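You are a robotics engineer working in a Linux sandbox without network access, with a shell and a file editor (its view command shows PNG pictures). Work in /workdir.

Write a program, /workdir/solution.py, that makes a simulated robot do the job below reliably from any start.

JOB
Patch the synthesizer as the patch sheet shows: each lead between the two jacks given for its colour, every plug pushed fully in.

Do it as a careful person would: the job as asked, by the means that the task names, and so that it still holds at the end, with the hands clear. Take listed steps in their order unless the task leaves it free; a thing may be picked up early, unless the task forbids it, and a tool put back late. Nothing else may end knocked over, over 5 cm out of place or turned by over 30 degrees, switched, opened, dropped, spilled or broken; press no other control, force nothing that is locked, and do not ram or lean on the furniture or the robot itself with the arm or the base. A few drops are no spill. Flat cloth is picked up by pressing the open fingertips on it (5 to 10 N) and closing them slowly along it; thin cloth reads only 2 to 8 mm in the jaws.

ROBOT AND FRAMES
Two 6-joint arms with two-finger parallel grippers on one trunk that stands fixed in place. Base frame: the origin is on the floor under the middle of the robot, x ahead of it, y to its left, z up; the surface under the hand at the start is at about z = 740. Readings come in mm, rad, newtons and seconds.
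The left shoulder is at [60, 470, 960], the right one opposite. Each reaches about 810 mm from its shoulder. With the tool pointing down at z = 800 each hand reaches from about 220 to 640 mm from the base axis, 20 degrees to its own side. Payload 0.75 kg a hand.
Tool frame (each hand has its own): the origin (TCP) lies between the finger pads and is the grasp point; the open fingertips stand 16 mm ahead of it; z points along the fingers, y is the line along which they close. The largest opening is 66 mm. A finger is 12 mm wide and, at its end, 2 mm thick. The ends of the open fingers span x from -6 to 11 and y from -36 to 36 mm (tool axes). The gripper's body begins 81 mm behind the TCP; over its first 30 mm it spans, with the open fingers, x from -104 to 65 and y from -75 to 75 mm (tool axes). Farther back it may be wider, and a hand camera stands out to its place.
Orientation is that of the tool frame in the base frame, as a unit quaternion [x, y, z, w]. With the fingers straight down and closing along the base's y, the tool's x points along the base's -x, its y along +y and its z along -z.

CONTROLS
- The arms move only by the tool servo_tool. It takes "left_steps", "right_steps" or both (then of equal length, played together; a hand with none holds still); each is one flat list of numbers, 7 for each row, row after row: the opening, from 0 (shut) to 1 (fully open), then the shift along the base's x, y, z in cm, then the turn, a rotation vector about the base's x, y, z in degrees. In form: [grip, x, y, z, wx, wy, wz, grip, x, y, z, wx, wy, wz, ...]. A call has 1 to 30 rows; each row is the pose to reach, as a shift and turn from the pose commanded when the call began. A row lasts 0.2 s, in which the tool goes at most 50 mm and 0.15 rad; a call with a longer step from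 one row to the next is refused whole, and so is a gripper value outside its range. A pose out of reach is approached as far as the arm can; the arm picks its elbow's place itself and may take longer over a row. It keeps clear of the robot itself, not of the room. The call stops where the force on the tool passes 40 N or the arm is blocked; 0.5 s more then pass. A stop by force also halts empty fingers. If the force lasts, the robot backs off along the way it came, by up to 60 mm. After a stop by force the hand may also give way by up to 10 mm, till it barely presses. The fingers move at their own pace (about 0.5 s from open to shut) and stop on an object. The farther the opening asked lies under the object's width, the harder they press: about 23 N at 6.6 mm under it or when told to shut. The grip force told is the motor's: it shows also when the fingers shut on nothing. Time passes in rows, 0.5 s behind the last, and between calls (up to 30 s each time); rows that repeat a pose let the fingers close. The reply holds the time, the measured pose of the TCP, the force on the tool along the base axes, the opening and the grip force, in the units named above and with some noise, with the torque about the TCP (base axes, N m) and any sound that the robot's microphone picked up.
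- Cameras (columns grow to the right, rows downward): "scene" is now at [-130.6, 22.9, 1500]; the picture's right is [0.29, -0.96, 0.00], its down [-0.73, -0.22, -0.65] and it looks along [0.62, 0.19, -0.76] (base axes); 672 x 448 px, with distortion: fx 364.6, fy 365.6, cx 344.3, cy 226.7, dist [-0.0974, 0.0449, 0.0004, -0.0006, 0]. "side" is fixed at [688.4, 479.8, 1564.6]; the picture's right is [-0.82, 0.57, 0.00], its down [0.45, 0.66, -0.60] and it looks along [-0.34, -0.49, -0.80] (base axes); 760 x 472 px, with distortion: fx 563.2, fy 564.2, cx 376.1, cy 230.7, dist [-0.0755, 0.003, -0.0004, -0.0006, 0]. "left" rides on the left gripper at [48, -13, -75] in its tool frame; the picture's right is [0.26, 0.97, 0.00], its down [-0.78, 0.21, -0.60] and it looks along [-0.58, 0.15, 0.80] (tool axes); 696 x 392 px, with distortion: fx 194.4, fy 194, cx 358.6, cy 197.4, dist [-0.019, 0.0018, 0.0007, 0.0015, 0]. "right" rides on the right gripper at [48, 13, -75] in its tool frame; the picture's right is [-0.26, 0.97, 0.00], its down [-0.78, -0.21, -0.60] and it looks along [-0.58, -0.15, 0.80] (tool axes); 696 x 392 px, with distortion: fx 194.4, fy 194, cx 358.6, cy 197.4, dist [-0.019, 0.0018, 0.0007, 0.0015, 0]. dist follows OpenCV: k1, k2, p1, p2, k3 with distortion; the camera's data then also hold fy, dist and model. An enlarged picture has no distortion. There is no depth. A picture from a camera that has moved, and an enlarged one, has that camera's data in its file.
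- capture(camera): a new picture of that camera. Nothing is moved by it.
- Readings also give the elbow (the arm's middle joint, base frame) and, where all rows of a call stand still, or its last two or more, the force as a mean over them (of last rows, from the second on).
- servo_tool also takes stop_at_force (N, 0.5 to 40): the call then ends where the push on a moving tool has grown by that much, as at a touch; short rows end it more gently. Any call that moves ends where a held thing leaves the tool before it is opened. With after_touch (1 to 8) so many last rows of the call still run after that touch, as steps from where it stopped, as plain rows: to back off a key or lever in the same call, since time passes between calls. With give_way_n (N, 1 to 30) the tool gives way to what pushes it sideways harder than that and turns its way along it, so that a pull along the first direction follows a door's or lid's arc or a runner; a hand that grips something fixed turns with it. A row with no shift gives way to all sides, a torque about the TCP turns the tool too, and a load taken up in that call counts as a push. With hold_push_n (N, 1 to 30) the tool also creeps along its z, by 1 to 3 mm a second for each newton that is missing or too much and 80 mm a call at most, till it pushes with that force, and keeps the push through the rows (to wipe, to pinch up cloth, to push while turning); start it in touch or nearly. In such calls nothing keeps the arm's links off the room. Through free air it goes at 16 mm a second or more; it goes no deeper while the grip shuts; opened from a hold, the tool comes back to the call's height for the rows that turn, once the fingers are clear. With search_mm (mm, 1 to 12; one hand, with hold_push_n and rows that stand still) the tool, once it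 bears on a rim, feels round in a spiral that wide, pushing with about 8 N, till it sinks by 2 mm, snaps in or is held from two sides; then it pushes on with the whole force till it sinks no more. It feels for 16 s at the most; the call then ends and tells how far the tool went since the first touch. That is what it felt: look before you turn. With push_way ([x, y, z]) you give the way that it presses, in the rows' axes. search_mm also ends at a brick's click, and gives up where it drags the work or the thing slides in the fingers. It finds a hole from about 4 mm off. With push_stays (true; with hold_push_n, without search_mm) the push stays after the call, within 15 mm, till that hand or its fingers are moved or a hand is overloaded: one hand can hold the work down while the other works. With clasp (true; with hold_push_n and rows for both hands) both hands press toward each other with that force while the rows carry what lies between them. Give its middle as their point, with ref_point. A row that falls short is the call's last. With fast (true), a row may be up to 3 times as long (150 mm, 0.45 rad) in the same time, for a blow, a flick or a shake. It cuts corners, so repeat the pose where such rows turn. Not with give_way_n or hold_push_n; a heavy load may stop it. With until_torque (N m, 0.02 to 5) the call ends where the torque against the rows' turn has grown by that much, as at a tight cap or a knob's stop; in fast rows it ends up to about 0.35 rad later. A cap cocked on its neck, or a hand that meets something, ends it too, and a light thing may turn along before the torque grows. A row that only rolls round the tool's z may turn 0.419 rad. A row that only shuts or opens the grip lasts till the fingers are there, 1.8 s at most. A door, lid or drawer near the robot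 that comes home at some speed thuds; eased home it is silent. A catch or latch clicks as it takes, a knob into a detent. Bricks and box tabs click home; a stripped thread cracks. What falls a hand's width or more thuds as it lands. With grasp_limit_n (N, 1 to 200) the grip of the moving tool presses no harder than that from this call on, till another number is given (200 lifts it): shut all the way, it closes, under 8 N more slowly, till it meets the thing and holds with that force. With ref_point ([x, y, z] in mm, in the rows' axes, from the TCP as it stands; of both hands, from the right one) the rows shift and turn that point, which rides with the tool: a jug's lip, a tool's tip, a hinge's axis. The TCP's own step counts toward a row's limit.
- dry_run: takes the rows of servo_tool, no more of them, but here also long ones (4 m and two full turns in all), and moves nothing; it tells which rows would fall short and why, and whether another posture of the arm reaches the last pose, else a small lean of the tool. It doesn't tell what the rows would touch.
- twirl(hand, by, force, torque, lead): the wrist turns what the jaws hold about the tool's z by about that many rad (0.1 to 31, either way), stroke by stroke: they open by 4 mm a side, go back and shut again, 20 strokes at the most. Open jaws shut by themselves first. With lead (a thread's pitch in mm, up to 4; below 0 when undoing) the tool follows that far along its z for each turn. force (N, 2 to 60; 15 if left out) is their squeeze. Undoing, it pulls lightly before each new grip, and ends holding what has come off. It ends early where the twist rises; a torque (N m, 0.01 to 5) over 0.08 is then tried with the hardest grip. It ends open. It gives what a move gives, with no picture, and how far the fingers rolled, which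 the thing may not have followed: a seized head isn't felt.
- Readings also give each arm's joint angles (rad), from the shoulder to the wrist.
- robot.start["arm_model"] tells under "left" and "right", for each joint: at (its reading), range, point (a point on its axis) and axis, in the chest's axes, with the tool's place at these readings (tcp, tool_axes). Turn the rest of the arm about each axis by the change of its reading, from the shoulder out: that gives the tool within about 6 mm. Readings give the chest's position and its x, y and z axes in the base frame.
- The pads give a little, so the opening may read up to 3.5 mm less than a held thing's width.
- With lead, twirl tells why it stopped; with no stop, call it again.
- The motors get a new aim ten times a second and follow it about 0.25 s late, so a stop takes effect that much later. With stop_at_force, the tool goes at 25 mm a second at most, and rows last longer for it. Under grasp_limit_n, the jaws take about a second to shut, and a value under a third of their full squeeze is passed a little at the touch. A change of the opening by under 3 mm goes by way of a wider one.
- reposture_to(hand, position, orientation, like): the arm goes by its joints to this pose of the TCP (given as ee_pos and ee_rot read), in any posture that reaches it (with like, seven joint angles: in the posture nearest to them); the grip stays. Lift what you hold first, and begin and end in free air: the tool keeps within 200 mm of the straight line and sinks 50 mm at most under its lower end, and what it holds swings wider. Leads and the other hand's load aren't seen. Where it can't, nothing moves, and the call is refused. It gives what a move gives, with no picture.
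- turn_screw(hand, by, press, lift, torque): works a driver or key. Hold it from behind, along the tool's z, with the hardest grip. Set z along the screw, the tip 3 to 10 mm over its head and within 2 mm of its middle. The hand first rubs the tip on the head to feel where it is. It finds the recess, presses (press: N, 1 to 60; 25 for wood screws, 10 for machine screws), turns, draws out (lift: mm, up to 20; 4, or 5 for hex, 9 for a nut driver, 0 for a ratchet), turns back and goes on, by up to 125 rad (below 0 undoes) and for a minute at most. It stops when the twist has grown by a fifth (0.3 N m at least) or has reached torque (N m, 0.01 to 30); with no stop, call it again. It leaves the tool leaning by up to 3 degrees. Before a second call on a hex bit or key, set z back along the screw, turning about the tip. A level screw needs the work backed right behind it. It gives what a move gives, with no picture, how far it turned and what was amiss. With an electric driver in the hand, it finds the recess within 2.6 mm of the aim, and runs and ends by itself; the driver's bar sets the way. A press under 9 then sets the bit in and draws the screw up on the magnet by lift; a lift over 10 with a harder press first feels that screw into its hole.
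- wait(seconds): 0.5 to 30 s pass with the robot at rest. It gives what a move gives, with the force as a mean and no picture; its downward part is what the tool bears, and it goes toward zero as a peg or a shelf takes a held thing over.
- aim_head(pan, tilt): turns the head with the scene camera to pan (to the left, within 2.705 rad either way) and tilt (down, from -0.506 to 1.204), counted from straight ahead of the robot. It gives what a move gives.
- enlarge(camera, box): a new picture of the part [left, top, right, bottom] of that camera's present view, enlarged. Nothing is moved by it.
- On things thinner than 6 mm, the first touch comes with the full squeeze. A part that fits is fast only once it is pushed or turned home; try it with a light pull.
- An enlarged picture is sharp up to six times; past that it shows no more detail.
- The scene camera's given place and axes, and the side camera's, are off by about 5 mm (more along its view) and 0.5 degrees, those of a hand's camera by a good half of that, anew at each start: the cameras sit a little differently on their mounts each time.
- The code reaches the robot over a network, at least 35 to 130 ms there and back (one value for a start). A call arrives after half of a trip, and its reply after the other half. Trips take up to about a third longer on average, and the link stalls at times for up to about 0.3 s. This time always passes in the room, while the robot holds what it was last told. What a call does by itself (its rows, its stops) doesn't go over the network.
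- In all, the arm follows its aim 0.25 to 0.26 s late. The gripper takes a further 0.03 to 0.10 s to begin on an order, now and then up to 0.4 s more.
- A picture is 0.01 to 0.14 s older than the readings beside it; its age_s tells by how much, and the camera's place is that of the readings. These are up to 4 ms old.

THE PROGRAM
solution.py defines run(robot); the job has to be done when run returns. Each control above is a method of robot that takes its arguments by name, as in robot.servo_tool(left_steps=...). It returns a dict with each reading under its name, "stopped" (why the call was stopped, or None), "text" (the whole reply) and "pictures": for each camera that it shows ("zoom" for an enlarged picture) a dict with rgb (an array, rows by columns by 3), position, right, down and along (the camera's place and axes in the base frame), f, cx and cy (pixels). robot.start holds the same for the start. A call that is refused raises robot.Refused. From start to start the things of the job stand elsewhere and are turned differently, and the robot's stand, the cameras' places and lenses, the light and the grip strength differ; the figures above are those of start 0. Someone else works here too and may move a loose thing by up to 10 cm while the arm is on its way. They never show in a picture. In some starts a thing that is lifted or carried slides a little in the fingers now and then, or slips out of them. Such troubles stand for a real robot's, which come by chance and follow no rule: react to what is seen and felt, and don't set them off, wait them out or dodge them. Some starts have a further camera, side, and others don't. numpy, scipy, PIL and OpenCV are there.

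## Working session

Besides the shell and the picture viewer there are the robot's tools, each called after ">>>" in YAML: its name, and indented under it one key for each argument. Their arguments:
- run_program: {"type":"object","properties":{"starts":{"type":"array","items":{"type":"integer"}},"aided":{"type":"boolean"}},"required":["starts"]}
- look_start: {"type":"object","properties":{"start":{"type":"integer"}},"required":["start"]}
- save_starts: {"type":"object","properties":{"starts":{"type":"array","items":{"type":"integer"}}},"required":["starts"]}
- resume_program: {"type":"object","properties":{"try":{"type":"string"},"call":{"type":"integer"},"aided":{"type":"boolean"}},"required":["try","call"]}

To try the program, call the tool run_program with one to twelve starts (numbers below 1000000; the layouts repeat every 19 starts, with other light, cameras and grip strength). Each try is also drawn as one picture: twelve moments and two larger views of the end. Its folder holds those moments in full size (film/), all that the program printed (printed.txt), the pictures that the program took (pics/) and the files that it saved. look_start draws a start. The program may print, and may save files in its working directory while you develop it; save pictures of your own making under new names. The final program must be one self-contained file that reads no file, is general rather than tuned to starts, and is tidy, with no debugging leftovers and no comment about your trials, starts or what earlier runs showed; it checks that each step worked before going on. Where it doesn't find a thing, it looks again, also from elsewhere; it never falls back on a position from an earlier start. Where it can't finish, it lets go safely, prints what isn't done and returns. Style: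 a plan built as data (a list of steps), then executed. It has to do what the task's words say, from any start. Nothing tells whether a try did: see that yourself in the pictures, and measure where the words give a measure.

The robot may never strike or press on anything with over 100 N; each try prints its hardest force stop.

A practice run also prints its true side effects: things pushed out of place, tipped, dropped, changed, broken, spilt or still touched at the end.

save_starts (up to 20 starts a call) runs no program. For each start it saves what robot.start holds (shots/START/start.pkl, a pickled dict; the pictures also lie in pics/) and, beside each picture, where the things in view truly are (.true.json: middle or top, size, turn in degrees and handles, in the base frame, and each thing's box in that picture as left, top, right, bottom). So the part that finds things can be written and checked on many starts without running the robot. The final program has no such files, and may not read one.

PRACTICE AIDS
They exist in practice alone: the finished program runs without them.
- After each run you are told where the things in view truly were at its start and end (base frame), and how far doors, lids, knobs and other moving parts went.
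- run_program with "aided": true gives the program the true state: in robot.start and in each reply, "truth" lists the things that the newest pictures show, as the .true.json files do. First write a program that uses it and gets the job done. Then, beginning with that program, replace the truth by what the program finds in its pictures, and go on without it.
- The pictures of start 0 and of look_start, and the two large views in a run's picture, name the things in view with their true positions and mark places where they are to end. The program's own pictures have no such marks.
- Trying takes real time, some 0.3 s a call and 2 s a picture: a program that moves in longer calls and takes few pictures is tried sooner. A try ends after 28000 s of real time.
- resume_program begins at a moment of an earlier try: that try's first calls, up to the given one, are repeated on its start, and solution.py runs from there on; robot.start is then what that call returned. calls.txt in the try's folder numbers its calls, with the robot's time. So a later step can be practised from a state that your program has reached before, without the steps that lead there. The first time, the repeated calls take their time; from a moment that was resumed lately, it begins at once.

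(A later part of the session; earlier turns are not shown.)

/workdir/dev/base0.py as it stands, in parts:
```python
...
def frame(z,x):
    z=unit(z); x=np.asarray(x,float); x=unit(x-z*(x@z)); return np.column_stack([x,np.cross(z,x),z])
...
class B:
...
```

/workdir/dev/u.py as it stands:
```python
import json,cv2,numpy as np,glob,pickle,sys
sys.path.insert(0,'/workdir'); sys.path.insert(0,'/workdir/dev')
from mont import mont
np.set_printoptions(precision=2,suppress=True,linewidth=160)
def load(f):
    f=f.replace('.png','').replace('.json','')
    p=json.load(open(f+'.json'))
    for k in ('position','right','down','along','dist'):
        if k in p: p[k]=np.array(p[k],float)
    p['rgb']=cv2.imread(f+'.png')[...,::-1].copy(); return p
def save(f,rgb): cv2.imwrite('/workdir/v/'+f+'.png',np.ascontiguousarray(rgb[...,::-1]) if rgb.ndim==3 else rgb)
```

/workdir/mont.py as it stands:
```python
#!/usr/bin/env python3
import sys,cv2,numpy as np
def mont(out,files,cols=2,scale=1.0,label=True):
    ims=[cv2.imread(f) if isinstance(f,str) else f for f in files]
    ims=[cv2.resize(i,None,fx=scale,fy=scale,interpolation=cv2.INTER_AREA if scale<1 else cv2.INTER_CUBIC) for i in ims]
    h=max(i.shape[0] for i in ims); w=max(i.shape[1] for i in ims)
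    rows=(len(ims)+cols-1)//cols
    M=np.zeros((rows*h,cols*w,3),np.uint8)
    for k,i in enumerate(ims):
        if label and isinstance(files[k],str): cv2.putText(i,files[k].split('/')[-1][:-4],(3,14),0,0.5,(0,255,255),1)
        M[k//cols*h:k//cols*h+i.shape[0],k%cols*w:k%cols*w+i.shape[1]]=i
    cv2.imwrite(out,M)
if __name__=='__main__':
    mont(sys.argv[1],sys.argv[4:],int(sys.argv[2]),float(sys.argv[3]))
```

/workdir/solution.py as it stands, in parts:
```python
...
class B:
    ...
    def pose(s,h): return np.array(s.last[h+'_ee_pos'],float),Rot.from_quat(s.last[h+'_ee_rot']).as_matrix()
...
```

```bash
mkdir -p /workdir/src; cd /workdir/src; cat > 10_geometry.py <<'E'
# ---------------------------------------------------------------- geometry

UP = np.array([0.0, 0.0, 1.0])


def unit(v):
    v = np.asarray(v, float)
    return v / np.maximum(np.linalg.norm(v, axis=-1, keepdims=True), 1e-12)


def heading(angle):
    return np.array([np.cos(angle), np.sin(angle), 0.0])


def rotation(rotvec):
    return cv2.Rodrigues(np.asarray(rotvec, float))[0]


def rotvec(matrix):
    return Rotation.from_matrix(matrix).as_rotvec()


def axes(z, x):
    """Right-handed axes with the given z and an x as near to the given one as can be."""
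    z = unit(z)
    x = unit(np.asarray(x, float) - z * np.dot(x, z))
    return np.column_stack([x, np.cross(z, x), z])


def angle_between(a, b):
    return np.degrees(np.arccos(np.clip(unit(a) @ unit(b), -1, 1)))


class Pose:
    """A rigid transform: pose @ pose chains them, pose(points) maps points."""

    def __init__(self, R=None, t=(0, 0, 0)):
        self.R = np.eye(3) if R is None else np.asarray(R, float)
        self.t = np.asarray(t, float)

    def __matmul__(self, other):
        return Pose(self.R @ other.R, self.R @ other.t + self.t)

    def __call__(self, points):
        return np.asarray(points, float) @ self.R.T + self.t

    def inv(self):
        return Pose(self.R.T, -self.R.T @ self.t)

    def shifted(self, by):
        return Pose(self.R, self.t + by)

    def nudged(self, step):
        """Shifted (mm) and turned (degrees) in its own axes."""
        return self @ Pose(rotation(np.radians(step[3:6])), step[:3])

    def toward(self, other, share):
        turn = rotation(share * rotvec(other.R @ self.R.T))
        return Pose(turn @ self.R, self.t + share * (other.t - self.t))


class View:
    """A picture with its lens and the camera's pose as the robot reads it."""

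    def __init__(self, picture):
        self.rgb = np.ascontiguousarray(picture["rgb"][..., :3], np.uint8)
        self.size = np.array(self.rgb.shape[1::-1])
        self.focal = np.array([picture["f"], picture.get("fy", picture["f"])], float)
        self.centre = np.array([picture["cx"], picture["cy"]], float) - PIXEL_MIDDLE
        self.dist = np.array(picture.get("dist", np.zeros(5)), float)
        self.pose = Pose(axes(picture["along"], picture["right"]), picture["position"])
        self.grey = cv2.cvtColor(self.rgb, cv2.COLOR_RGB2GRAY).astype(np.float32)

    def pixels(self, points):
        """Pixels of points given in the camera's axes."""
        points = np.asarray(points, float)
        depth = np.maximum(points[..., 2], 1e-3)
        x, y = points[..., 0] / depth, points[..., 1] / depth
        if self.dist.any():
            k1, k2, p1, p2 = self.dist[:4]
            r2 = np.minimum(x * x + y * y, 9.0)
            gain = 1 + k1 * r2 + k2 * r2 * r2
            x, y = (x * gain + 2 * p1 * x * y + p2 * (r2 + 2 * x * x),
                    y * gain + p1 * (r2 + 2 * y * y) + 2 * p2 * x * y)
        return np.stack([x, y], -1) * self.focal + self.centre

    def project(self, points):
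        return self.pixels(self.pose.inv()(points))

    def rays(self, pixels):
        """Directions of pixels in the camera's axes, with a depth of one."""
        xy = (np.reshape(pixels, (-1, 2)) - self.centre) / self.focal
        if self.dist.any():
            xy = cv2.undistortPoints(xy[:, None], np.eye(3), self.dist)[:, 0]
        return np.column_stack([xy, np.ones(len(xy))])

    def on_level(self, pixels, z):
        rays = self.rays(pixels) @ self.pose.R.T
        return self.pose.t + rays * ((z - self.pose.t[2]) / rays[:, 2])[:, None]

    def inside(self, pixels, margin=0):
        return ((pixels >= margin) & (pixels <= self.size - 1 - margin)).all(-1)


def sample(image, pixels):
    """Image values at fractional pixels (an array of n x 2 or rows x columns x 2)."""
    grid = np.clip(pixels, -1e4, 1e4).astype(np.float32)
    flat = grid.ndim == 2
    values = cv2.remap(image, grid[None] if flat else grid, None, cv2.INTER_LINEAR,
                       borderMode=cv2.BORDER_REPLICATE)
    return values[0] if flat else values


def peak_offset(before, at, after):
    return 0.5 * (before - after) / np.minimum(before - 2 * at + after, -1e-9)


def find_edges(image, pixels, normals, reach):
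    """Along each normal, where the image falls most steeply: (offsets, steepness)."""
    steps = np.arange(-reach - 1.5, reach + 1.6, 0.5)
    profile = sample(image, pixels[:, None] + normals[:, None] * steps[:, None])
    fall = -ndimage.gaussian_filter1d(profile, 1.6, axis=1, order=1, mode="nearest") * 2
    favour = np.exp(-0.5 * (steps / (1.2 * reach)) ** 2)
    best = np.clip((fall * favour).argmax(1), 1, len(steps) - 2)
    row = np.arange(len(pixels))
    fine = peak_offset(fall[row, best - 1], fall[row, best], fall[row, best + 1])
    return steps[best] + 0.5 * np.clip(fine, -1, 1), fall[row, best]


def robust_fit(misses, start, spread, noise, rounds=5):
    """Parameters that make misses(parameters) small, outliers aside; each is held near 0 by its spread."""
    x = np.array(start, float)
    prior = np.diag(1 / np.square(np.asarray(spread, float)))
    for _ in range(rounds):
        r = misses(x)
        J = np.column_stack([(misses(x + step) - r) / 0.01 for step in 0.01 * np.eye(len(x))])
        weight = 1 / (1 + (r / (2 * noise)) ** 2) ** 1.5 / noise ** 2
        normal = J.T @ (J * weight[:, None]) + prior
        x = x - np.linalg.solve(normal, J.T @ (weight * r) + prior @ x)
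    return x, np.linalg.inv(normal)
E
cat > 00_head.py <<'E'
"""Patches the synthesizer as its patch sheet shows. Lengths are in mm."""

import cv2
import numpy as np
from scipy import ndimage
from scipy.spatial import cKDTree
from scipy.spatial.transform import Rotation

PIXEL_MIDDLE = 0.5
E
cat > /workdir/build.sh <<'E'
#!/bin/bash
cd /workdir
python3 - "$@" <<'P'
import sys,glob
parts=[open(f).read().rstrip('\n') for f in sorted(glob.glob('src/*.py'))]
open('dev/lib.py','w').write('\n\n\n'.join(parts)+'\n')
if sys.argv[1:]!=['lib']:
    parts+=[open(f).read().rstrip('\n') for f in sys.argv[1:]]
    open('solution.py','w').write('\n\n\n'.join(parts)+'\n')
P
E
chmod +x /workdir/build.sh; /workdir/build.sh lib; cd /workdir/dev; cat > fm.py <<'E'
from u import *
from lib import *
from scipy.optimize import least_squares
from scipy.sparse import lil_matrix
data=[]
for i in range(40):
    s=pickle.load(open(f'/workdir/shots/{i}/start.pkl','rb'))
    for h in ('left','right'):
        v=View(s['pictures'][h]); T=Pose(Rotation.from_quat(s[h+'_ee_rot']).as_matrix(),s[h+'_ee_pos'])
        data.append([v,T.inv()@v.pose,h,s[h+'_grip_width']])
for h in ('left','right'):
    M=[d[1] for d in data if d[2]==h]; R=np.mean([m.R for m in M],0); t=np.mean([m.t for m in M],0)
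    print(h,np.round(R.T,4).tolist(),t,np.std([m.t for m in M],0), np.mean([d[3] for d in data]))
    for d in data:
        if d[2]==h: d[1]=Pose(axes(R[:,2],R[:,0]),t)
E=np.array([[[7.5,2,16],[19,14.5,-20]],[[-4,0,16],[-20,0,-40]],[[7.5,0,16],[-4,0,16]]],float)
N=[30,30,5]
def pts(E,w):
    P=[];D=[]
    for sg in (1,-1):
        for k,(a,b) in enumerate(E):
            s=np.linspace(0.06,1,N[k]) if k<2 else np.linspace(0.25,0.8,N[k])
            p=a+(b-a)*s[:,None]; p[:,1]=sg*(p[:,1]+w/2); P.append(p); D.append(np.tile((b-a)*[1,sg,1]*sg*(1 if k==0 else -1),(N[k],1)))
    return np.vstack(P),unit(np.vstack(D))
def pn(v,M,E,w):
    P,D=pts(E,w); q=v.pixels(M.inv()(P)); t=unit(v.pixels(M.inv()(P+0.1*D))-q); return q,np.column_stack([t[:,1],-t[:,0]])
X=np.zeros((len(data),6))
for it,reach in enumerate((12,8,5,3,3)):
    obs=[]
    for j,(v,M,h,w) in enumerate(data):
        img=-np.log(np.clip(cv2.GaussianBlur(v.grey,(0,0),0.7),25,110))
        for rr in ((12,8,reach) if it else (12,)):
            q,n=pn(v,M.nudged(X[j]),E,66); o,st=find_edges(img,q,n,rr); e=q+n*o[:,None]
            if it: X[j]=robust_fit(lambda x:((pn(v,M.nudged(x),E,66)[0]-e)*n).sum(1),X[j],[3,3,3,.3,.3,.3],rr/6)[0]
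        obs.append((e,n))
    def res(y):
        E=y[:18].reshape(3,2,3); X=y[18:].reshape(-1,6); P=pts(E,66)[0]
        r=[np.r_[((d[0].pixels(d[1].nudged(x).inv()(P))-e)*n).sum(1)/(reach/6),x/[3,3,3,.3,.3,.3]] for d,x,(e,n) in zip(data,X,obs)]
        return np.r_[np.concatenate(r),(E[:,:,2]-E0[:,:,2]).ravel()*20,(E[2,1]-E[1,0])*20,(E[2,0,0]-E[0,0,0])*20,(E-E0).ravel()/5]
    if it==0: E0=E.copy()
    y=np.r_[E.ravel(),X.ravel()]; m=len(res(y)); S=lil_matrix((m,len(y)),dtype=int); S[:,:18]=1; k=2*sum(N)+6
    for j in range(len(data)): S[j*k:(j+1)*k,18+6*j:24+6*j]=1
    r=least_squares(res,y,jac_sparsity=S,loss='soft_l1',max_nfev=25,x_scale='jac')
    E=r.x[:18].reshape(3,2,3); X=r.x[18:].reshape(-1,6).copy()
    print(E.reshape(3,6),'X',X.mean(0),X.std(0),np.median(np.abs(r.fun))*reach/6)
ims=[]
for j in range(6):
    v,M,h,w=data[j]; q,n=pn(v,M.nudged(X[j]),E,66); im=v.rgb.copy()
    for a,b in zip(q,n): cv2.line(im,tuple(np.round(a).astype(int)),tuple(np.round(a+4*b).astype(int)),(255,0,0),1)
    ims.append(im[100:340,130:580,::-1].copy())
mont('/workdir/v/a.png',ims,2,1.3)
E
time python3 fm.py
```

```text
left [[0.256, 0.9667, -0.0005], [-0.7758, 0.2051, -0.5967], [-0.5767, 0.1532, 0.8024]] [ 48.32 -12.63 -74.59] [1.11 1.21 0.13] 66.00625
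right [[-0.2561, 0.9666, -0.0001], [-0.7757, -0.2056, -0.5967], [-0.5768, -0.1528, 0.8025]] [ 48.21  12.66 -75.58] [0.71 0.75 0.3 ] 66.00625
[[  8.03   4.61  16.    14.93  27.13 -20.02]
 [ -2.64   1.3   16.   -14.08   0.92 -40.01]
 [  8.03  -0.68  16.    -2.64   0.76  16.01]] X [ 0.33 -0.56  0.42  0.16  0.    0.05] [1.8  1.75 2.74 1.14 1.32 0.55] 0.49837216097563286
[[  7.72   2.23  16.    15.56  15.66 -20.  ]
 [ -2.1    0.69  16.   -20.48   5.23 -40.  ]
 [  7.72  -0.44  16.    -2.1    0.69  16.  ]] X [ 0.65 -0.15  0.18  0.03 -0.14  0.08] [2.25 1.8  3.22 0.26 0.74 0.54] 0.20776013978205002
[[  7.52   2.9   16.    15.18  17.68 -20.  ]
 [ -1.7    0.42  16.   -20.86   5.48 -40.  ]
 [  7.52   0.41  16.    -1.71   0.39  16.  ]] X [ 0.38 -0.11  0.04  0.01 -0.04 -0.01] [1.68 1.74 3.07 0.22 0.2  0.2 ] 0.15987946514983212
[[  7.61   2.46  16.    15.21  17.49 -20.  ]
 [ -1.74   0.44  16.   -20.93   5.51 -40.  ]
 [  7.61   0.42  16.    -1.74   0.41  16.  ]] X [ 0.41 -0.11  0.06  0.01 -0.06 -0.01] [1.7  1.69 3.08 0.23 0.21 0.2 ] 0.14439199936115166
[[  7.62   2.46  16.    15.21  17.5  -20.  ]
 [ -1.73   0.43  16.   -20.91   5.5  -40.  ]
 [  7.62   0.42  16.    -1.73   0.41  16.  ]] X [ 0.41 -0.12  0.05  0.01 -0.06 -0.01] [1.7  1.69 3.08 0.23 0.21 0.2 ] 0.145223892301239
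real	0m24.385s
user	0m30.235s
sys	0m0.557s
```

View /workdir/v/a.png

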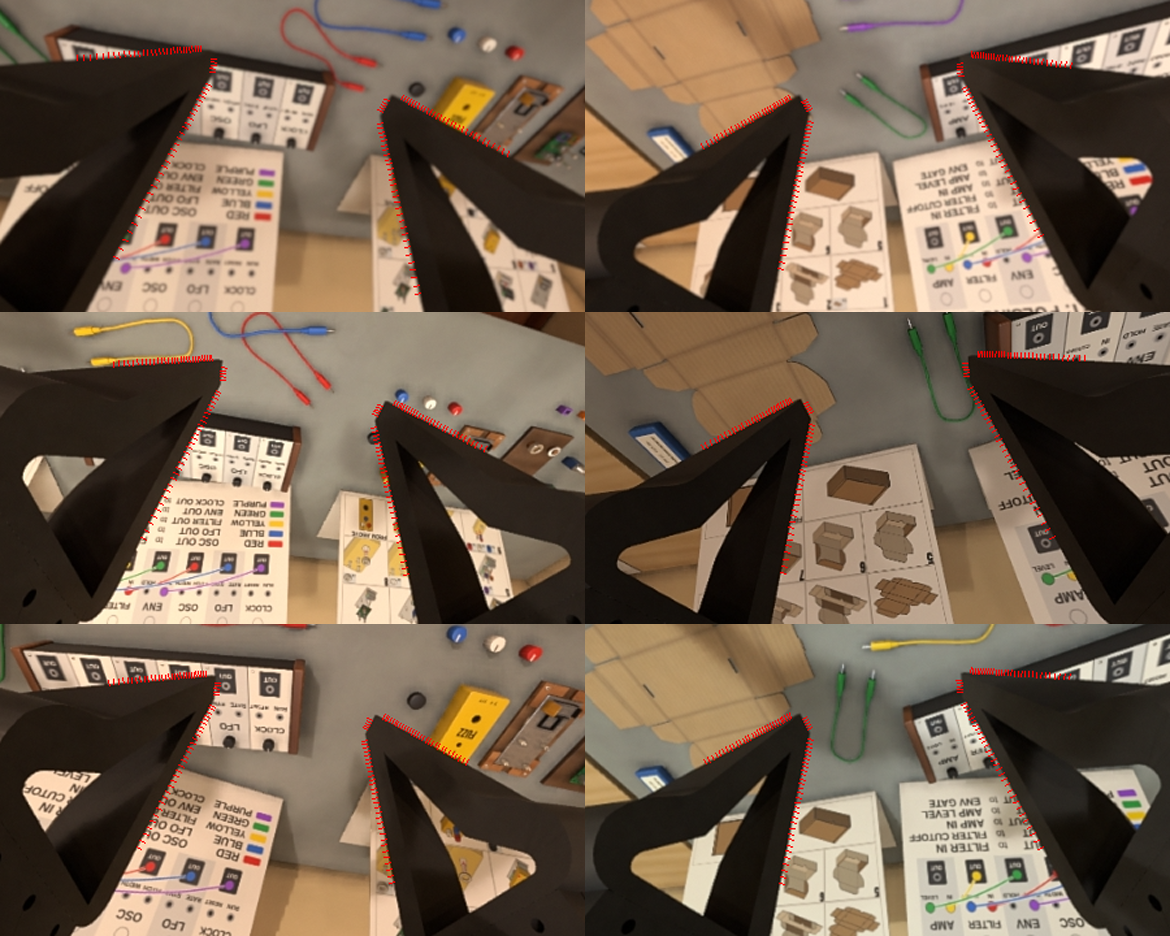

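```bash
cd /workdir/dev; cat > col.py <<'E'
from u import *
from lib import *
def balance(rgb):
    px=rgb[::4,::4].reshape(-1,3).astype(np.float32)+1
    px=px[(px.max(1)<250)&(px.mean(1)>55)]
    c=np.log(px[:,[0,2]]/px[:,[1]])
    m=np.array([0.05,-0.08])
    for s in (0.15,0.1,0.07,0.05):
        w=np.exp(-((c-m)**2).sum(1)/(2*s*s))*np.exp(-((c-[0.03,-0.06])**2).sum(1)/(2*.15**2)); m=(c*w[:,None]).sum(0)/w.sum()
    return m
out={};ms=[]
for i in range(40):
    s=pickle.load(open(f'/workdir/shots/{i}/start.pkl','rb'))
    for cam in ('left','right','side','scene'):
        if cam not in s['pictures']: continue
        rgb=s['pictures'][cam]['rgb']; m=balance(rgb); ms.append(m)
        hsv=cv2.cvtColor((rgb/np.exp([m[0],0,m[1]])).astype(np.float32),cv2.COLOR_RGB2HSV)
        for t in json.load(open(f'/workdir/shots/{i}/pics/000_{cam}.true.json'))['things']:
            if t['name'].endswith(' plug') and cam!='scene':
                l,tp,r,b=np.maximum(t['box'],0); a=hsv[tp:b,l:r].reshape(-1,3)
                if len(a)<300: continue
                h0={'red':0,'blue':220,'yellow':48,'green':130,'purple':280}[t['name'].split()[0]]
                a[:,0]=(a[:,0]-h0+180)%360-180+h0
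                a=a[np.argsort(-a[:,1]*a[:,2])[:40]]
                out.setdefault(t['name'],[]).append(np.median(a,0))
print(np.percentile(ms,[0,5,50,95,100],axis=0).T)
for k,v in out.items(): print(k,len(v),'\n',np.percentile(v,[2,10,50,90,98],axis=0).T)
E
python3 col.py; ls /workdir/shots/*/pics/000_side.png | wc -l
```

```text
40Traceback (most recent call last):
  File "/workdir/dev/col.py", line 20, in <module>
    l,tp,r,b=np.maximum(t['box'],0); a=hsv[tp:b,l:r].reshape(-1,3)
                        ~^^^^^^^
KeyError: 'box'
```

```bash
cd /workdir/dev; sed -i "s/and cam!='scene':/and cam!='scene' and 'box' in t:/" col.py; python3 col.py
```

```text
[[-0.05  0.03  0.09  0.14  0.32]
 [-0.23 -0.17 -0.13 -0.06 -0.03]]
yellow plug 146 
 [[ 45.58  46.29  48.43  51.3   57.18]
 [  0.55   0.67   0.79   0.87   0.9 ]
 [155.75 175.62 209.89 231.53 239.72]]
green plug 95 
 [[125.31 128.77 132.81 134.65 135.76]
 [  0.46   0.48   0.55   0.6    0.61]
 [ 86.52 101.   130.5  156.8  171.38]]
purple plug 121 
 [[268.81 269.69 271.28 273.24 274.34]
 [  0.53   0.55   0.59   0.61   0.63]
 [130.59 147.24 187.29 222.85 261.62]]
red plug 100 
 [[  1.07   1.26   2.11   3.05   3.44]
 [  0.64   0.67   0.73   0.79   0.82]
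 [149.04 163.67 192.66 218.07 229.19]]
blue plug 114 
 [[220.24 220.88 221.75 222.6  223.11]
 [  0.63   0.65   0.69   0.72   0.73]
 [128.71 165.54 195.07 216.81 252.32]]
```

```bash
cd /workdir/src; cat > 00_head.py <<'E'
"""Patches the synthesizer as its patch sheet shows. Lengths are in mm."""

import cv2
import numpy as np
from scipy import ndimage
from scipy.spatial import cKDTree
from scipy.spatial.transform import Rotation

PIXEL_MIDDLE = 0.5
TABLE_Z = 740.0
HUES = {"red": 2, "yellow": 48, "green": 133, "blue": 222, "purple": 271}

# A plug, along its axis from the shoulder that meets the panel.
PIN, BODY, TAIL = 14.0, 26.0, 10.0
BODY_RADIUS, TAIL_RADII, CABLE_RADIUS = 5.3, (4.5, 2.8), 2.0

# The panel, seen from the front: x to the right, y to the back, from its middle.
PANEL_HEIGHT = 52.0
PANEL_HALF = np.array([168.0, 60.0])
MODULES = [("CLOCK", "RUN", "RESET"), ("LFO", "RATE", "SYNC"), ("OSC", "PITCH", "WIDTH"),
           ("ENV", "GATE", "HOLD"), ("FILTER", "IN", "CUTOFF"), ("AMP", "IN", "LEVEL")]
MODULE_X = 56.0 * (np.arange(6) - 2.5)
JACKS = {f"{module} {name}": np.array([x + dx, y, 0.0])
         for (module, first, second), x in zip(MODULES, MODULE_X)
         for name, dx, y in ((first, -14, 4), (second, 14, 4), ("OUT", 0, -34))}
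KNOB_Y = 46.0

# Outline edges of one finger in the tool's axes, y counted from its gripping face.
FINGER_EDGES = np.array([[[7.4, 2.45, 16], [15.0, 17.5, -20]],
                         [[-21.1, 5.5, -40], [-1.95, 0.4, 16]],
                         [[-1.95, 0.4, 16], [7.4, 0.4, 16]]])
FULL_OPENING = 66.0
E
cat > 20_colour.py <<'E'
# ---------------------------------------------------------------- colours

def white_balanced(rgb):
    """The picture with the cast of its commonest near-grey taken out."""
    pixels = rgb[::4, ::4].reshape(-1, 3).astype(np.float32) + 1
    pixels = pixels[(pixels.max(1) < 250) & (pixels.mean(1) > 55)]
    casts = np.log(pixels[:, [0, 2]] / pixels[:, [1]])
    cast = np.array([0.05, -0.08])
    likely = np.exp(-((casts - cast) ** 2).sum(1) / 0.045)
    for width in (0.15, 0.1, 0.07, 0.05):
        weight = likely * np.exp(-((casts - cast) ** 2).sum(1) / (2 * width ** 2))
        cast = (weight @ casts + 1e-6 * cast) / (weight.sum() + 1e-6)
    return (rgb / np.exp([cast[0], 0, cast[1]])).astype(np.float32)


class Colours:
    """Where a picture shows the colours of the leads."""

    def __init__(self, rgb):
        hsv = cv2.cvtColor(cv2.GaussianBlur(white_balanced(rgb), (0, 0), 0.6), cv2.COLOR_RGB2HSV)
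        self.hue, self.saturation, self.value = cv2.split(hsv)
        self.chroma = self.saturation * self.value

    def hue_gap(self, colour):
        return np.abs((self.hue - HUES[colour] + 180) % 360 - 180)

    def strength(self, colour):
        width = 14 if colour in ("red", "yellow") else 24
        return (self.chroma * np.exp(-(self.hue_gap(colour) / width) ** 4)).astype(np.float32)

    def mask(self, colour):
        width, least = (10, 0.48) if colour in ("red", "yellow") else (22, 0.33)
        return (self.hue_gap(colour) < width) & (self.saturation > least) & (self.chroma > 16)

    def any_lead(self):
        return np.any([self.mask(colour) for colour in HUES], axis=0)
E
cat > 25_fingers.py <<'E'
# ---------------------------------------------------------------- the fingers in their own camera

def finger_outline(opening):
    """Points on the outline of both fingers, and the way the outline runs there."""
    points, ways = [], []
    for side in (1, -1):
        for (a, b), count in zip(FINGER_EDGES, (30, 30, 6)):
            along = a + (b - a) * np.linspace(0, 1, count + 4)[2:-2, None]
            points.append((along + [0, opening / 2, 0]) * [1, side, 1])
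            ways.append(np.tile(unit(b - a) * [side, 1, side], (count, 1)))
    return np.vstack(points), np.vstack(ways)


def fit_mount(view, mount):
    """The camera's true place on the hand, from the outline of the fully open fingers: (pose, share seen)."""
    points, ways = finger_outline(FULL_OPENING)
    darkness = -np.log(np.clip(cv2.GaussianBlur(view.grey, (0, 0), 0.7), 25, 110))

    def outline(x):
        return view.pixels(mount.nudged(x).inv()(points))

    way = unit(view.pixels(mount.inv()(points + 0.1 * ways)) - outline(np.zeros(6)))
    normals = np.column_stack([way[:, 1], -way[:, 0]])
    tries = []
    for start in np.vstack([np.zeros(6), 3 * np.eye(6)[:3], -3 * np.eye(6)[:3]]):
        x = start
        for reach in (14, 10, 6, 3, 2):
            edges = outline(x) + normals * find_edges(darkness, outline(x), normals, reach)[0][:, None]
            x = robust_fit(lambda y: ((outline(y) - edges) * normals).sum(1), x,
                           [3, 3, 4, 0.3, 0.3, 0.3], reach / 6, 3)[0]
        offsets, steepness = find_edges(darkness, outline(x), normals, 3)
        tries.append((mount.nudged(x), np.mean((np.abs(offsets) < 0.7) & (steepness > 0.05))))
    return max(tries, key=lambda found: found[1])


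def finger_mask(view, mount, opening, margin=1.0):
    """The pixels that the fingers may cover."""
    mask = np.zeros(view.grey.shape, np.uint8)
    hull = np.array([[7.4, 0.3, 16], [7.4, 2.5, 16], [-2, 0.3, 16], [-2, 2.5, 16], [15, 17.5, -20],
                     [17, 4.6, -30], [17, 21.7, -30], [-21.1, 5.5, -40], [-21.1, 25, -40]])
    root = np.array([[x, y, z] for x, z in ((17, -30), (26, -44), (27, -55), (-26, -55), (-21.1, -40))
                     for y in (5.0, 26.0)])
    for side in (1, -1):
        for part in (hull, root):
            corners = view.pixels(mount.inv()((part + [0, opening / 2, 0]) * [1, side, 1]))
            cv2.fillConvexPoly(mask, cv2.convexHull(np.round(corners).astype(np.int32)), 1)
    size = 2 * int(margin * view.focal[0] / 100) + 1
    return cv2.dilate(mask, np.ones((size, size), np.uint8)) > 0
E
cat > 30_plug.py <<'E'
# ---------------------------------------------------------------- plugs

class Plug:
    """A plug's shoulder and the way its pin points."""

    def __init__(self, shoulder, way, quality=1.0):
        self.shoulder, self.way, self.quality = np.asarray(shoulder, float), unit(way), quality

    def at(self, along):
        return self.shoulder + np.multiply.outer(along, self.way)

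    @property
    def tip(self):
        return self.at(PIN)

    @property
    def middle(self):
        return self.at(-BODY / 2)

    def moved(self, pose):
        return Plug(pose(self.shoulder), pose.R @ self.way, self.quality)


def plug_outline(frame):
    """The outline of a plug's coloured part for a camera at the origin.

    frame has its z along the plug and its origin in the middle of the body. Returns points,
    outward directions (both in frame) and the part of each: 0 side, 1 shoulder, 2 tail, 3 rear rims.
    """
    eye = frame.inv().t
    toward, distance = np.arctan2(eye[1], eye[0]), max(np.hypot(*eye[:2]), 6.0)
    rear = -BODY / 2
    rows = []

    def add(part, angles, radii, heights, outward):
        angles, radii, heights = np.broadcast_arrays(angles, radii, heights)
        radial = np.column_stack([np.cos(toward + angles), np.sin(toward + angles), 0 * angles])
        out = radial if outward is None else np.tile([0.0, 0.0, outward], (len(radial), 1))
        rows.append(np.column_stack([radial * radii[:, None] + heights[:, None] * UP, out, part + 0 * radii]))

    for side in (1, -1):
        add(0, side * np.arccos(BODY_RADIUS / distance), BODY_RADIUS, np.linspace(rear + 1.2, -rear - 1.2, 20), None)
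        share = np.linspace(0.25, 0.85, 6)
        radii = TAIL_RADII[0] + share * (TAIL_RADII[1] - TAIL_RADII[0])
        add(2, side * np.arccos(radii / distance), radii, rear - TAIL * share, None)
        for part, height, radius, across, outward in (
                (1, -rear, BODY_RADIUS, np.linspace(1.6, 4.3, 7), 1),
                (3, rear - TAIL, TAIL_RADII[1], np.linspace(2.3, 2.5, 3), -1)):
            angles = side * np.arcsin(across / radius)
            far_rim = outward * (eye[2] - height) > 0
            add(part, np.pi - angles if far_rim else angles, radius, height, outward)
    rows = np.vstack(rows)
    return rows[:, :3], rows[:, 3:6], rows[:, 6]
E
cd ..; ./build.sh lib; cd dev; cat > t1.py <<'E'
from u import *
from lib import *
import time
P='/workdir/runs/004_start0/pics/'
s=pickle.load(open('/workdir/shots/0/start.pkl','rb')); h='right'
v=View(s['pictures'][h]); T=Pose(Rotation.from_quat(s[h+'_ee_rot']).as_matrix(),s[h+'_ee_pos'])
t=time.time(); M,q=fit_mount(v,T.inv()@v.pose); print(M.t,q,time.time()-t)
ims=[]
for f,o in (('013_zoom',28),('027_zoom',11),('026_right',11)):
    v=View(load(P+f)); m=finger_mask(v,M,o,0); im=v.rgb.copy(); cv2.drawContours(im,cv2.findContours(m.astype(np.uint8),0,1)[0],-1,(255,0,0),1); ims.append(im[...,::-1].copy())
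v=View(load(P+'013_zoom')); c=Colours(v.rgb); ims.append(cv2.cvtColor(np.clip(c.strength('yellow')*1.4,0,255).astype(np.uint8),cv2.COLOR_GRAY2BGR))
mont('/workdir/v/a.png',ims,2,1)
Q=[]
for i in range(40):
    s=pickle.load(open(f'/workdir/shots/{i}/start.pkl','rb'))
    for h in ('left','right'):
        v=View(s['pictures'][h]); T=Pose(Rotation.from_quat(s[h+'_ee_rot']).as_matrix(),s[h+'_ee_pos']); Q.append(fit_mount(v,T.inv()@v.pose)[1])
print(np.sort(Q))
E
python3 t1.py
```

```text
[ 49.53  13.75 -75.79] 0.803030303030303 0.06624674797058105
[0.78 0.79 0.8  0.81 0.82 0.83 0.83 0.83 0.83 0.83 0.85 0.85 0.85 0.85 0.86 0.86 0.86 0.87 0.87 0.89 0.89 0.89 0.89 0.89 0.9  0.9  0.9  0.9  0.91 0.91 0.91
 0.91 0.92 0.92 0.92 0.92 0.93 0.93 0.93 0.94 0.94 0.94 0.94 0.94 0.94 0.95 0.95 0.95 0.95 0.95 0.95 0.95 0.95 0.95 0.95 0.95 0.95 0.95 0.96 0.96 0.96 0.96
 0.96 0.96 0.96 0.96 0.96 0.97 0.97 0.97 0.98 0.98 0.98 0.98 0.98 0.99 0.99 0.99 1.   1.  ]
```

View /workdir/v/a.png

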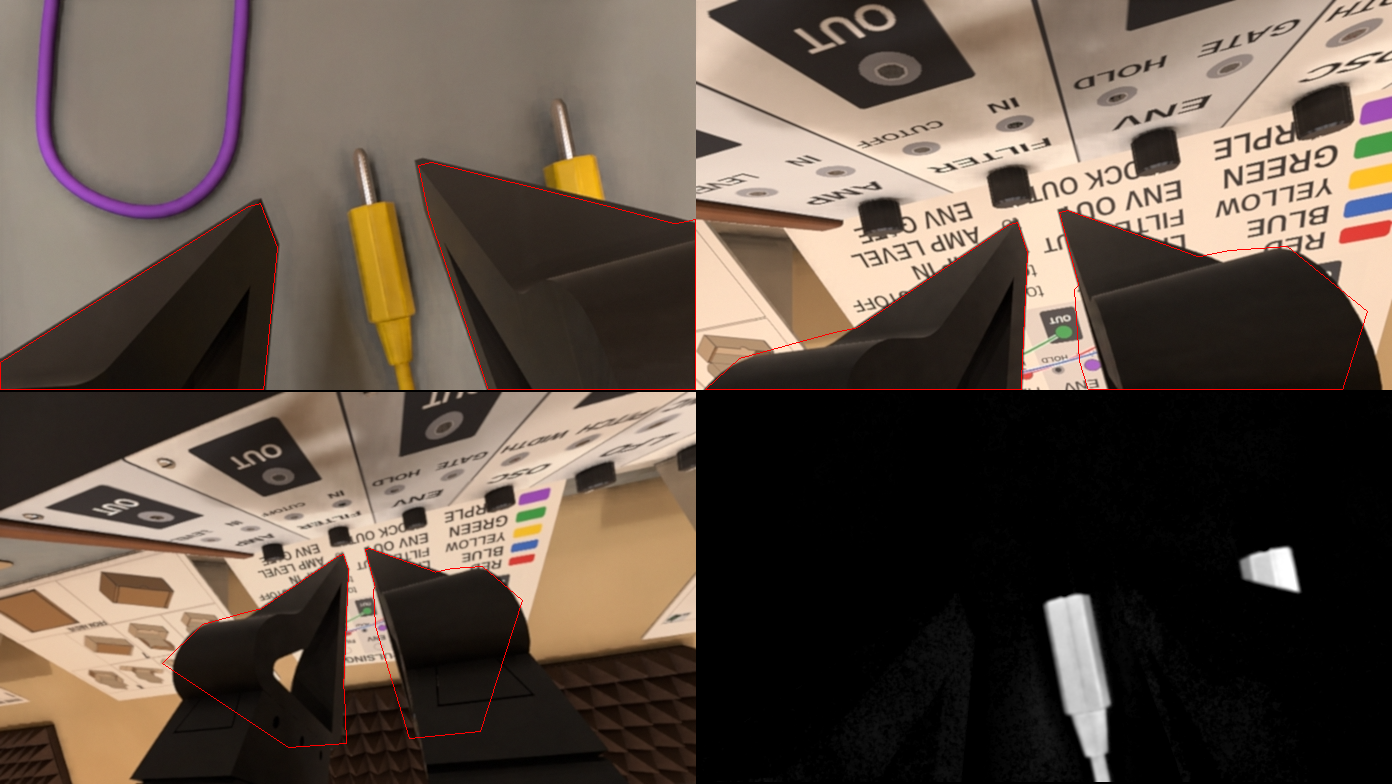

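```bash
cd /workdir/src; sed -i 's/for y in (5.0, 26.0)/for y in (6.5, 26.0)/' 25_fingers.py; cat > 30_plug.py <<'E'
# ---------------------------------------------------------------- plugs

class Plug:
    """A plug's shoulder and the way its pin points."""

    def __init__(self, shoulder, way, misfit=0.0):
        self.shoulder, self.way, self.misfit = np.asarray(shoulder, float), unit(way), misfit

    def at(self, along):
        return self.shoulder + np.multiply.outer(along, self.way)

    @property
    def tip(self):
        return self.at(PIN)

    @property
    def middle(self):
        return self.at(-BODY / 2)

    def moved(self, pose):
        return Plug(pose(self.shoulder), pose.R @ self.way, self.misfit)


def rings(corners, *radii_and_heights):
    angles = (np.arange(corners) + 0.5) * 2 * np.pi / corners
    return np.array([[r * np.cos(a), r * np.sin(a), z] for r, z in radii_and_heights for a in angles])


# Body, tail and the start of the cable, from the middle of the body.
PLUG_PARTS = [rings(8, (BODY_RADIUS, BODY / 2), (BODY_RADIUS, -BODY / 2)),
              rings(12, (TAIL_RADII[0], 2 - BODY / 2), (TAIL_RADII[0], -BODY / 2), (TAIL_RADII[1], -BODY / 2 - TAIL)),
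              rings(12, (CABLE_RADIUS, -BODY / 2), (CABLE_RADIUS, -BODY / 2 - TAIL - 12))]


def outline_distance(view, frame, pixels):
    """How far pixels lie outside the outline of a plug at frame (in the camera's axes)."""
    distances = []
    for part in PLUG_PARTS:
        corners = view.pixels(frame(part))
        hull = corners[cv2.convexHull(corners.astype(np.float32), returnPoints=False)[:, 0]]
        way = unit(np.roll(hull, -1, 0) - hull)
        normals = np.column_stack([way[:, 1], -way[:, 0]])
        distances.append((normals @ pixels.T - (hull * normals).sum(1)[:, None]).max(0))
    return np.min(distances, axis=0)


def coverage(colours, colour):
    """The share of each pixel that has this colour."""
    strength = colours.strength(colour)
    near = cv2.dilate(colours.mask(colour).astype(np.uint8), np.ones((5, 5), np.uint8))
    window = cv2.getStructuringElement(cv2.MORPH_ELLIPSE, (7, 7))
    high, low = cv2.dilate(strength, window), cv2.erode(strength, window)
    usual = np.median(strength[colours.mask(colour)]) if near.any() else 100.0
    low = np.minimum(low, 0.25 * usual)
    return (near * np.clip((strength - low) / (np.maximum(high, 0.55 * usual) - low), 0, 1)).astype(np.float32)


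def fit_plug(view, cover, guess, normal, spread, hidden=None):
    """Fits the plug's outline to cover, all in the camera's axes.

    spread tells how sure the guess is: along normal, sideways and lengthwise (mm), then in its
    turn about normal and its tilt toward it (degrees). The misfit is the outline's mean error in mm.
    """
    start = Pose(axes(guess.way, normal), guess.middle)
    scale = view.focal[0] / max(start.t[2], 40.0)
    usable = np.ones(cover.shape, bool) if hidden is None else ~hidden

    def band(x, width):
        frame = start.nudged(x)
        ends = view.pixels(frame([[0, 0, BODY / 2], [0, 0, -BODY / 2 - TAIL - 2.5]]))
        low = np.clip(ends.min(0) - 8 * scale - width, 0, view.size - 1).astype(int)
        high = np.clip(ends.max(0) + 8 * scale + width, 0, view.size - 1).astype(int)
        stride = max(1, int(width / 3))
        pixels = np.mgrid[low[0]:high[0] + 1:stride, low[1]:high[1] + 1:stride].reshape(2, -1).T
        pixels = pixels[(pixels - ends[1]) @ (ends[0] - ends[1]) >= 0]
        pixels = pixels[np.abs(outline_distance(view, frame, pixels)) < width]
        return pixels[usable[pixels[:, 1], pixels[:, 0]]], stride

    def settle(x, blur, roll, rounds):
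        pixels, stride = band(x, 3 * blur)
        if len(pixels) * stride ** 2 < 25 * scale * 6 * blur:
            return x, np.inf
        seen = (cv2.GaussianBlur(cover, (0, 0), np.sqrt(blur ** 2 - 1)) if blur > 1.2 else cover)
        seen = seen[pixels[:, 1], pixels[:, 0]]

        def misses(y):
            return 0.5 - 0.5 * np.tanh(0.85 * (outline_distance(view, start.nudged(y), pixels) - y[6]) / blur) - seen

        x = robust_fit(misses, x, [*spread, roll, 0.1], 0.25, rounds)[0]
        return x, np.sqrt(np.mean(misses(x) ** 2)) * 4.6 * blur / scale

    x = np.zeros(7)
    for blur in (2.0, 1.0, 0.4):
        x, misfit = settle(x, max(1.1, blur * scale), 0.01, 3)
    if scale > 3 and misfit < 1.5:
        tries = [settle(x + [0, 0, 0, 0, 0, roll, 0], 1.1, 30, 3) for roll in (-15, 0, 15)]
        x, misfit = settle(min(tries, key=lambda found: found[1])[0], 1.1, 30, 3)
    frame = start.nudged(x)
    plug = Plug(frame([0, 0, BODY / 2]), frame.R[:, 2], misfit)
    plug.frame, plug.x = frame, x #DEV
    return plug


def thick_parts(mask, scale):
    """The middle, lengthwise way and length (px) of each part of mask that is thicker than a cable."""
    depth = cv2.distanceTransform(mask.astype(np.uint8), cv2.DIST_L2, 5)
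    labels, count = ndimage.label(depth > 3.6 * scale, np.ones((3, 3)))
    parts = []
    for label, box in enumerate(ndimage.find_objects(labels), 1):
        pixels = np.argwhere(labels[box] == label)[:, ::-1] + [box[1].start, box[0].start]
        if not 12 * scale ** 2 < len(pixels) < 500 * scale ** 2:
            continue
        middle = pixels.mean(0)
        way = np.linalg.svd(pixels - middle, full_matrices=False)[2][0]
        parts.append((middle, way, np.ptp(pixels @ way)))
    return parts


def lying_plugs(view, colours, colour, slack, hidden=None, level=TABLE_Z):
    """The plugs of a colour that lie flat at a level, in the base frame, the best fit first.

    slack is how far the camera's height (mm) and tilt (degrees) may be off.
    """
    z = level + PLUG_HALF
    to_camera = view.pose.inv()
    scale = view.focal[0] / to_camera(view.on_level(view.size / 2, z))[0, 2]
    cover = coverage(colours, colour)
    plugs = []
    for middle, way, length in thick_parts(colours.mask(colour), scale):
        a, b = view.on_level([middle - way, middle + way], z)
        guesses = [Plug((a + b) / 2 + unit(w) * (BODY / 2 + 2), w).moved(to_camera) for w in (b - a, a - b)]
        fits = [fit_plug(view, cover, guess, to_camera.R @ UP, [slack[0], 8, 8, 20, slack[1]], hidden)
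                for guess in guesses]
        plugs.append(min(fits, key=lambda plug: plug.misfit).moved(view.pose))
        plugs[-1].fits = fits #DEV
    return sorted(plugs, key=lambda plug: plug.misfit)
E
sed -i 's/^BODY_RADIUS, TAIL_RADII.*/BODY_RADIUS, TAIL_RADII, CABLE_RADIUS = 5.5, (4.5, 2.8), 1.9\nPLUG_HALF = 5.1/' 00_head.py; cd ..; ./build.sh lib; cd dev; cat >> u.py <<'E'
def draw_plug(im,view,frame,col=(255,255,255),k=1):
    import lib
    for part in lib.PLUG_PARTS[:2]:
        c=cv2.convexHull(((view.pixels(frame(part))+0.5)*k-0.5).astype(np.float32))
        cv2.polylines(im,[np.round(c*16).astype(np.int32)],True,col,1,cv2.LINE_AA,4)
E
cat > t2.py <<'E'
from u import *
from lib import *
import time
P='/workdir/runs/004_start0/pics/'
for a,b in (('012_right','013_zoom'),('047_right','049_zoom'),('048_zoom','049_zoom'),('026_right','029_zoom'),('003_scene','008_zoom'),('../../002_start0/pics/003_scene','../../002_start0/pics/005_zoom')):
    A=View(load(P+a)); B=View(load(P+b)); g=np.mgrid[:B.size[1],:B.size[0]][::-1].reshape(2,-1).T
    w=sample(A.grey,A.pixels(B.rays(g)).reshape(*B.grey.shape,2)); z=B.focal[0]/A.focal[0]
    M=np.eye(2,3,dtype=np.float32); cv2.findTransformECC(w,cv2.GaussianBlur(B.grey,(0,0),z*0.7),M,cv2.MOTION_AFFINE,(3,50,1e-6),None,1)
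    print(a,b,z,B.size,M@[*B.size/2,1]-B.size/2,(M[:,:2]-np.eye(2)).ravel()*1000)
ims=[]
for f,c,sl in (('013_zoom','yellow',(10,5)),('007_zoom','yellow',(10,5)),('../../002_start0/pics/009_zoom','yellow',(.3,1)),('../../002_start0/pics/008_zoom',None,(.3,1))):
    v=View(load(P+f)); C=Colours(v.rgb); im=v.rgb.copy()
    for c in [c] if c else HUES:
        t=time.time(); ps=lying_plugs(v,C,c,sl)
        for p in ps:
            b=min(p.fits,key=lambda q:q.misfit)
            print(f[-8:],c,p.at(-11),p.way,np.array([q.misfit for q in p.fits]),b.x,round(time.time()-t,2)); draw_plug(im,v,b.frame)
    ims.append(im[...,::-1].copy())
mont('/workdir/v/a.png',ims,2,1)
E
python3 t2.py
```

```text
012_right 013_zoom 2.9526748971193415 [696 390] [-0.12  0.17] [-1.74 -0.35 -1.06 -4.9 ]
047_right 049_zoom 5.936728395061728 [696 390] [-0.35  0.37] [-2.52 -1.3  -1.04 -3.49]
048_zoom 049_zoom 3.0710484300159657 [696 390] [-0.58 -0.73] [-1.01 -0.42  0.09 -1.3 ]
026_right 029_zoom 3.9243827160493825 [696 390] [0.11 0.06] [ 0.05  0.17 -0.13 -0.2 ]
003_scene 008_zoom 5.9344487109160715 [672 448] [321.8  103.11] [2993.26 1003.17  392.16 -102.48]
../../002_start0/pics/003_scene ../../002_start0/pics/005_zoom 5.96187602852441 [672 448] [-0.3  -0.73] [ 0.23 -0.09  0.29 -0.53]
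013_zoom yellow [305.22 -37.49 743.84] [ 0.07 -1.   -0.05] [0.44 0.17] [ -1.15  -0.23  -0.39   1.17  -2.99 -27.06  -0.47] 0.13
007_zoom yellow [304.05 -37.21 742.25] [ 0.07 -1.   -0.03] [0.56 0.24] [-2.79 -0.16  0.17  0.18 -1.69 -7.73 -0.27] 0.11
009_zoom yellow [255.34 -50.82 745.24] [ 0.09 -1.   -0.01] [0.73 0.16] [ 0.17 -0.08  0.62  0.38 -0.68 -0.   -0.83] 0.09
009_zoom yellow [299.22 -47.11 745.25] [ 0.1  -1.   -0.01] [0.76 0.18] [ 0.18 -0.12  0.61  0.48 -0.67 -0.   -0.76] 0.09
008_zoom red [393.52 274.66 745.08] [ 0.04  1.   -0.  ] [1.3  0.28] [-0.01  0.86 -0.   -0.8  -0.19  0.   -0.2 ] 0.08
008_zoom red [437.36 273.2  745.08] [ 0.05  1.   -0.  ] [1.29 0.29] [-0.01  0.51  0.32  1.6  -0.2   0.   -0.19] 0.08
008_zoom yellow [255.39 -50.69 745.09] [ 0.09 -1.   -0.  ] [0.31 1.32] [-0.01 -0.5   1.61 -0.22 -0.14 -0.   -0.27] 0.19
008_zoom yellow [299.31 -47.02 745.08] [ 0.09 -1.   -0.  ] [1.33 0.35] [-0.02 -0.54  1.85  0.04 -0.04 -0.   -0.25] 0.2
008_zoom yellow [721.83 188.22 745.11] [-0.11  0.99 -0.  ] [1.65 1.62] [ 0.02  0.03 -0.11 -1.44 -0.12  0.    0.43] 0.2
008_zoom yellow [719.45 479.59 745.16] [-0.21  0.98  0.01] [3.11 3.04] [ 0.04 -6.12  3.3   8.34  0.41  0.    0.97] 0.2
008_zoom yellow [603.43 428.61 745.04] [-0.91 -0.41 -0.04] [4.58 4.74] [ 0.03 -1.66  9.95  0.06 -2.51  0.    0.76] 0.2
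008_zoom green [ 473.69 -261.78  745.09] [-0.82 -0.57  0.  ] [0.62 1.38] [-0.01 -0.75 -0.92  0.63  0.23 -0.   -0.33] 0.1
008_zoom green [ 449.1  -225.03  745.09] [-0.82 -0.57  0.  ] [0.64 1.4 ] [-0.02 -0.75 -1.34  1.75  0.23 -0.   -0.34] 0.1
008_zoom green [692.09 175.29 745.08] [ 0.08 -1.    0.  ] [1.64 1.6 ] [-0.03 -0.05 -0.9  -0.56  0.23 -0.   -0.11] 0.1
008_zoom blue [340.1  326.17 745.08] [-0.1   0.99 -0.  ] [1.27 0.55] [-0.02  0.69  0.9  -0.88 -0.06  0.   -0.33] 0.1
008_zoom blue [296.37 321.68 745.07] [-0.1   0.99 -0.  ] [1.24 0.56] [-0.03  0.68  1.26 -0.75 -0.06  0.   -0.36] 0.1
008_zoom blue [323.38 379.73 745.18] [-0.54 -0.84  0.05] [2.24 2.25] [-0.02 -0.36 -3.97 -5.71  2.78 -0.   -0.22] 0.1
008_zoom purple [ 359.12 -216.41  745.09] [-0.14 -0.99  0.  ] [0.5  1.35] [-0.01 -0.72  0.63  1.1   0.   -0.   -0.31] 0.1
008_zoom purple [ 315.63 -209.67  745.09] [-0.14 -0.99 -0.  ] [0.53 1.32] [-0.01 -0.66  0.83  0.51 -0.01 -0.   -0.32] 0.1
008_zoom purple [663.16 170.16 745.09] [ 0.08 -1.   -0.  ] [1.66 1.69] [-0.01 -0.04 -0.72 -1.09 -0.02 -0.    0.03] 0.1
```

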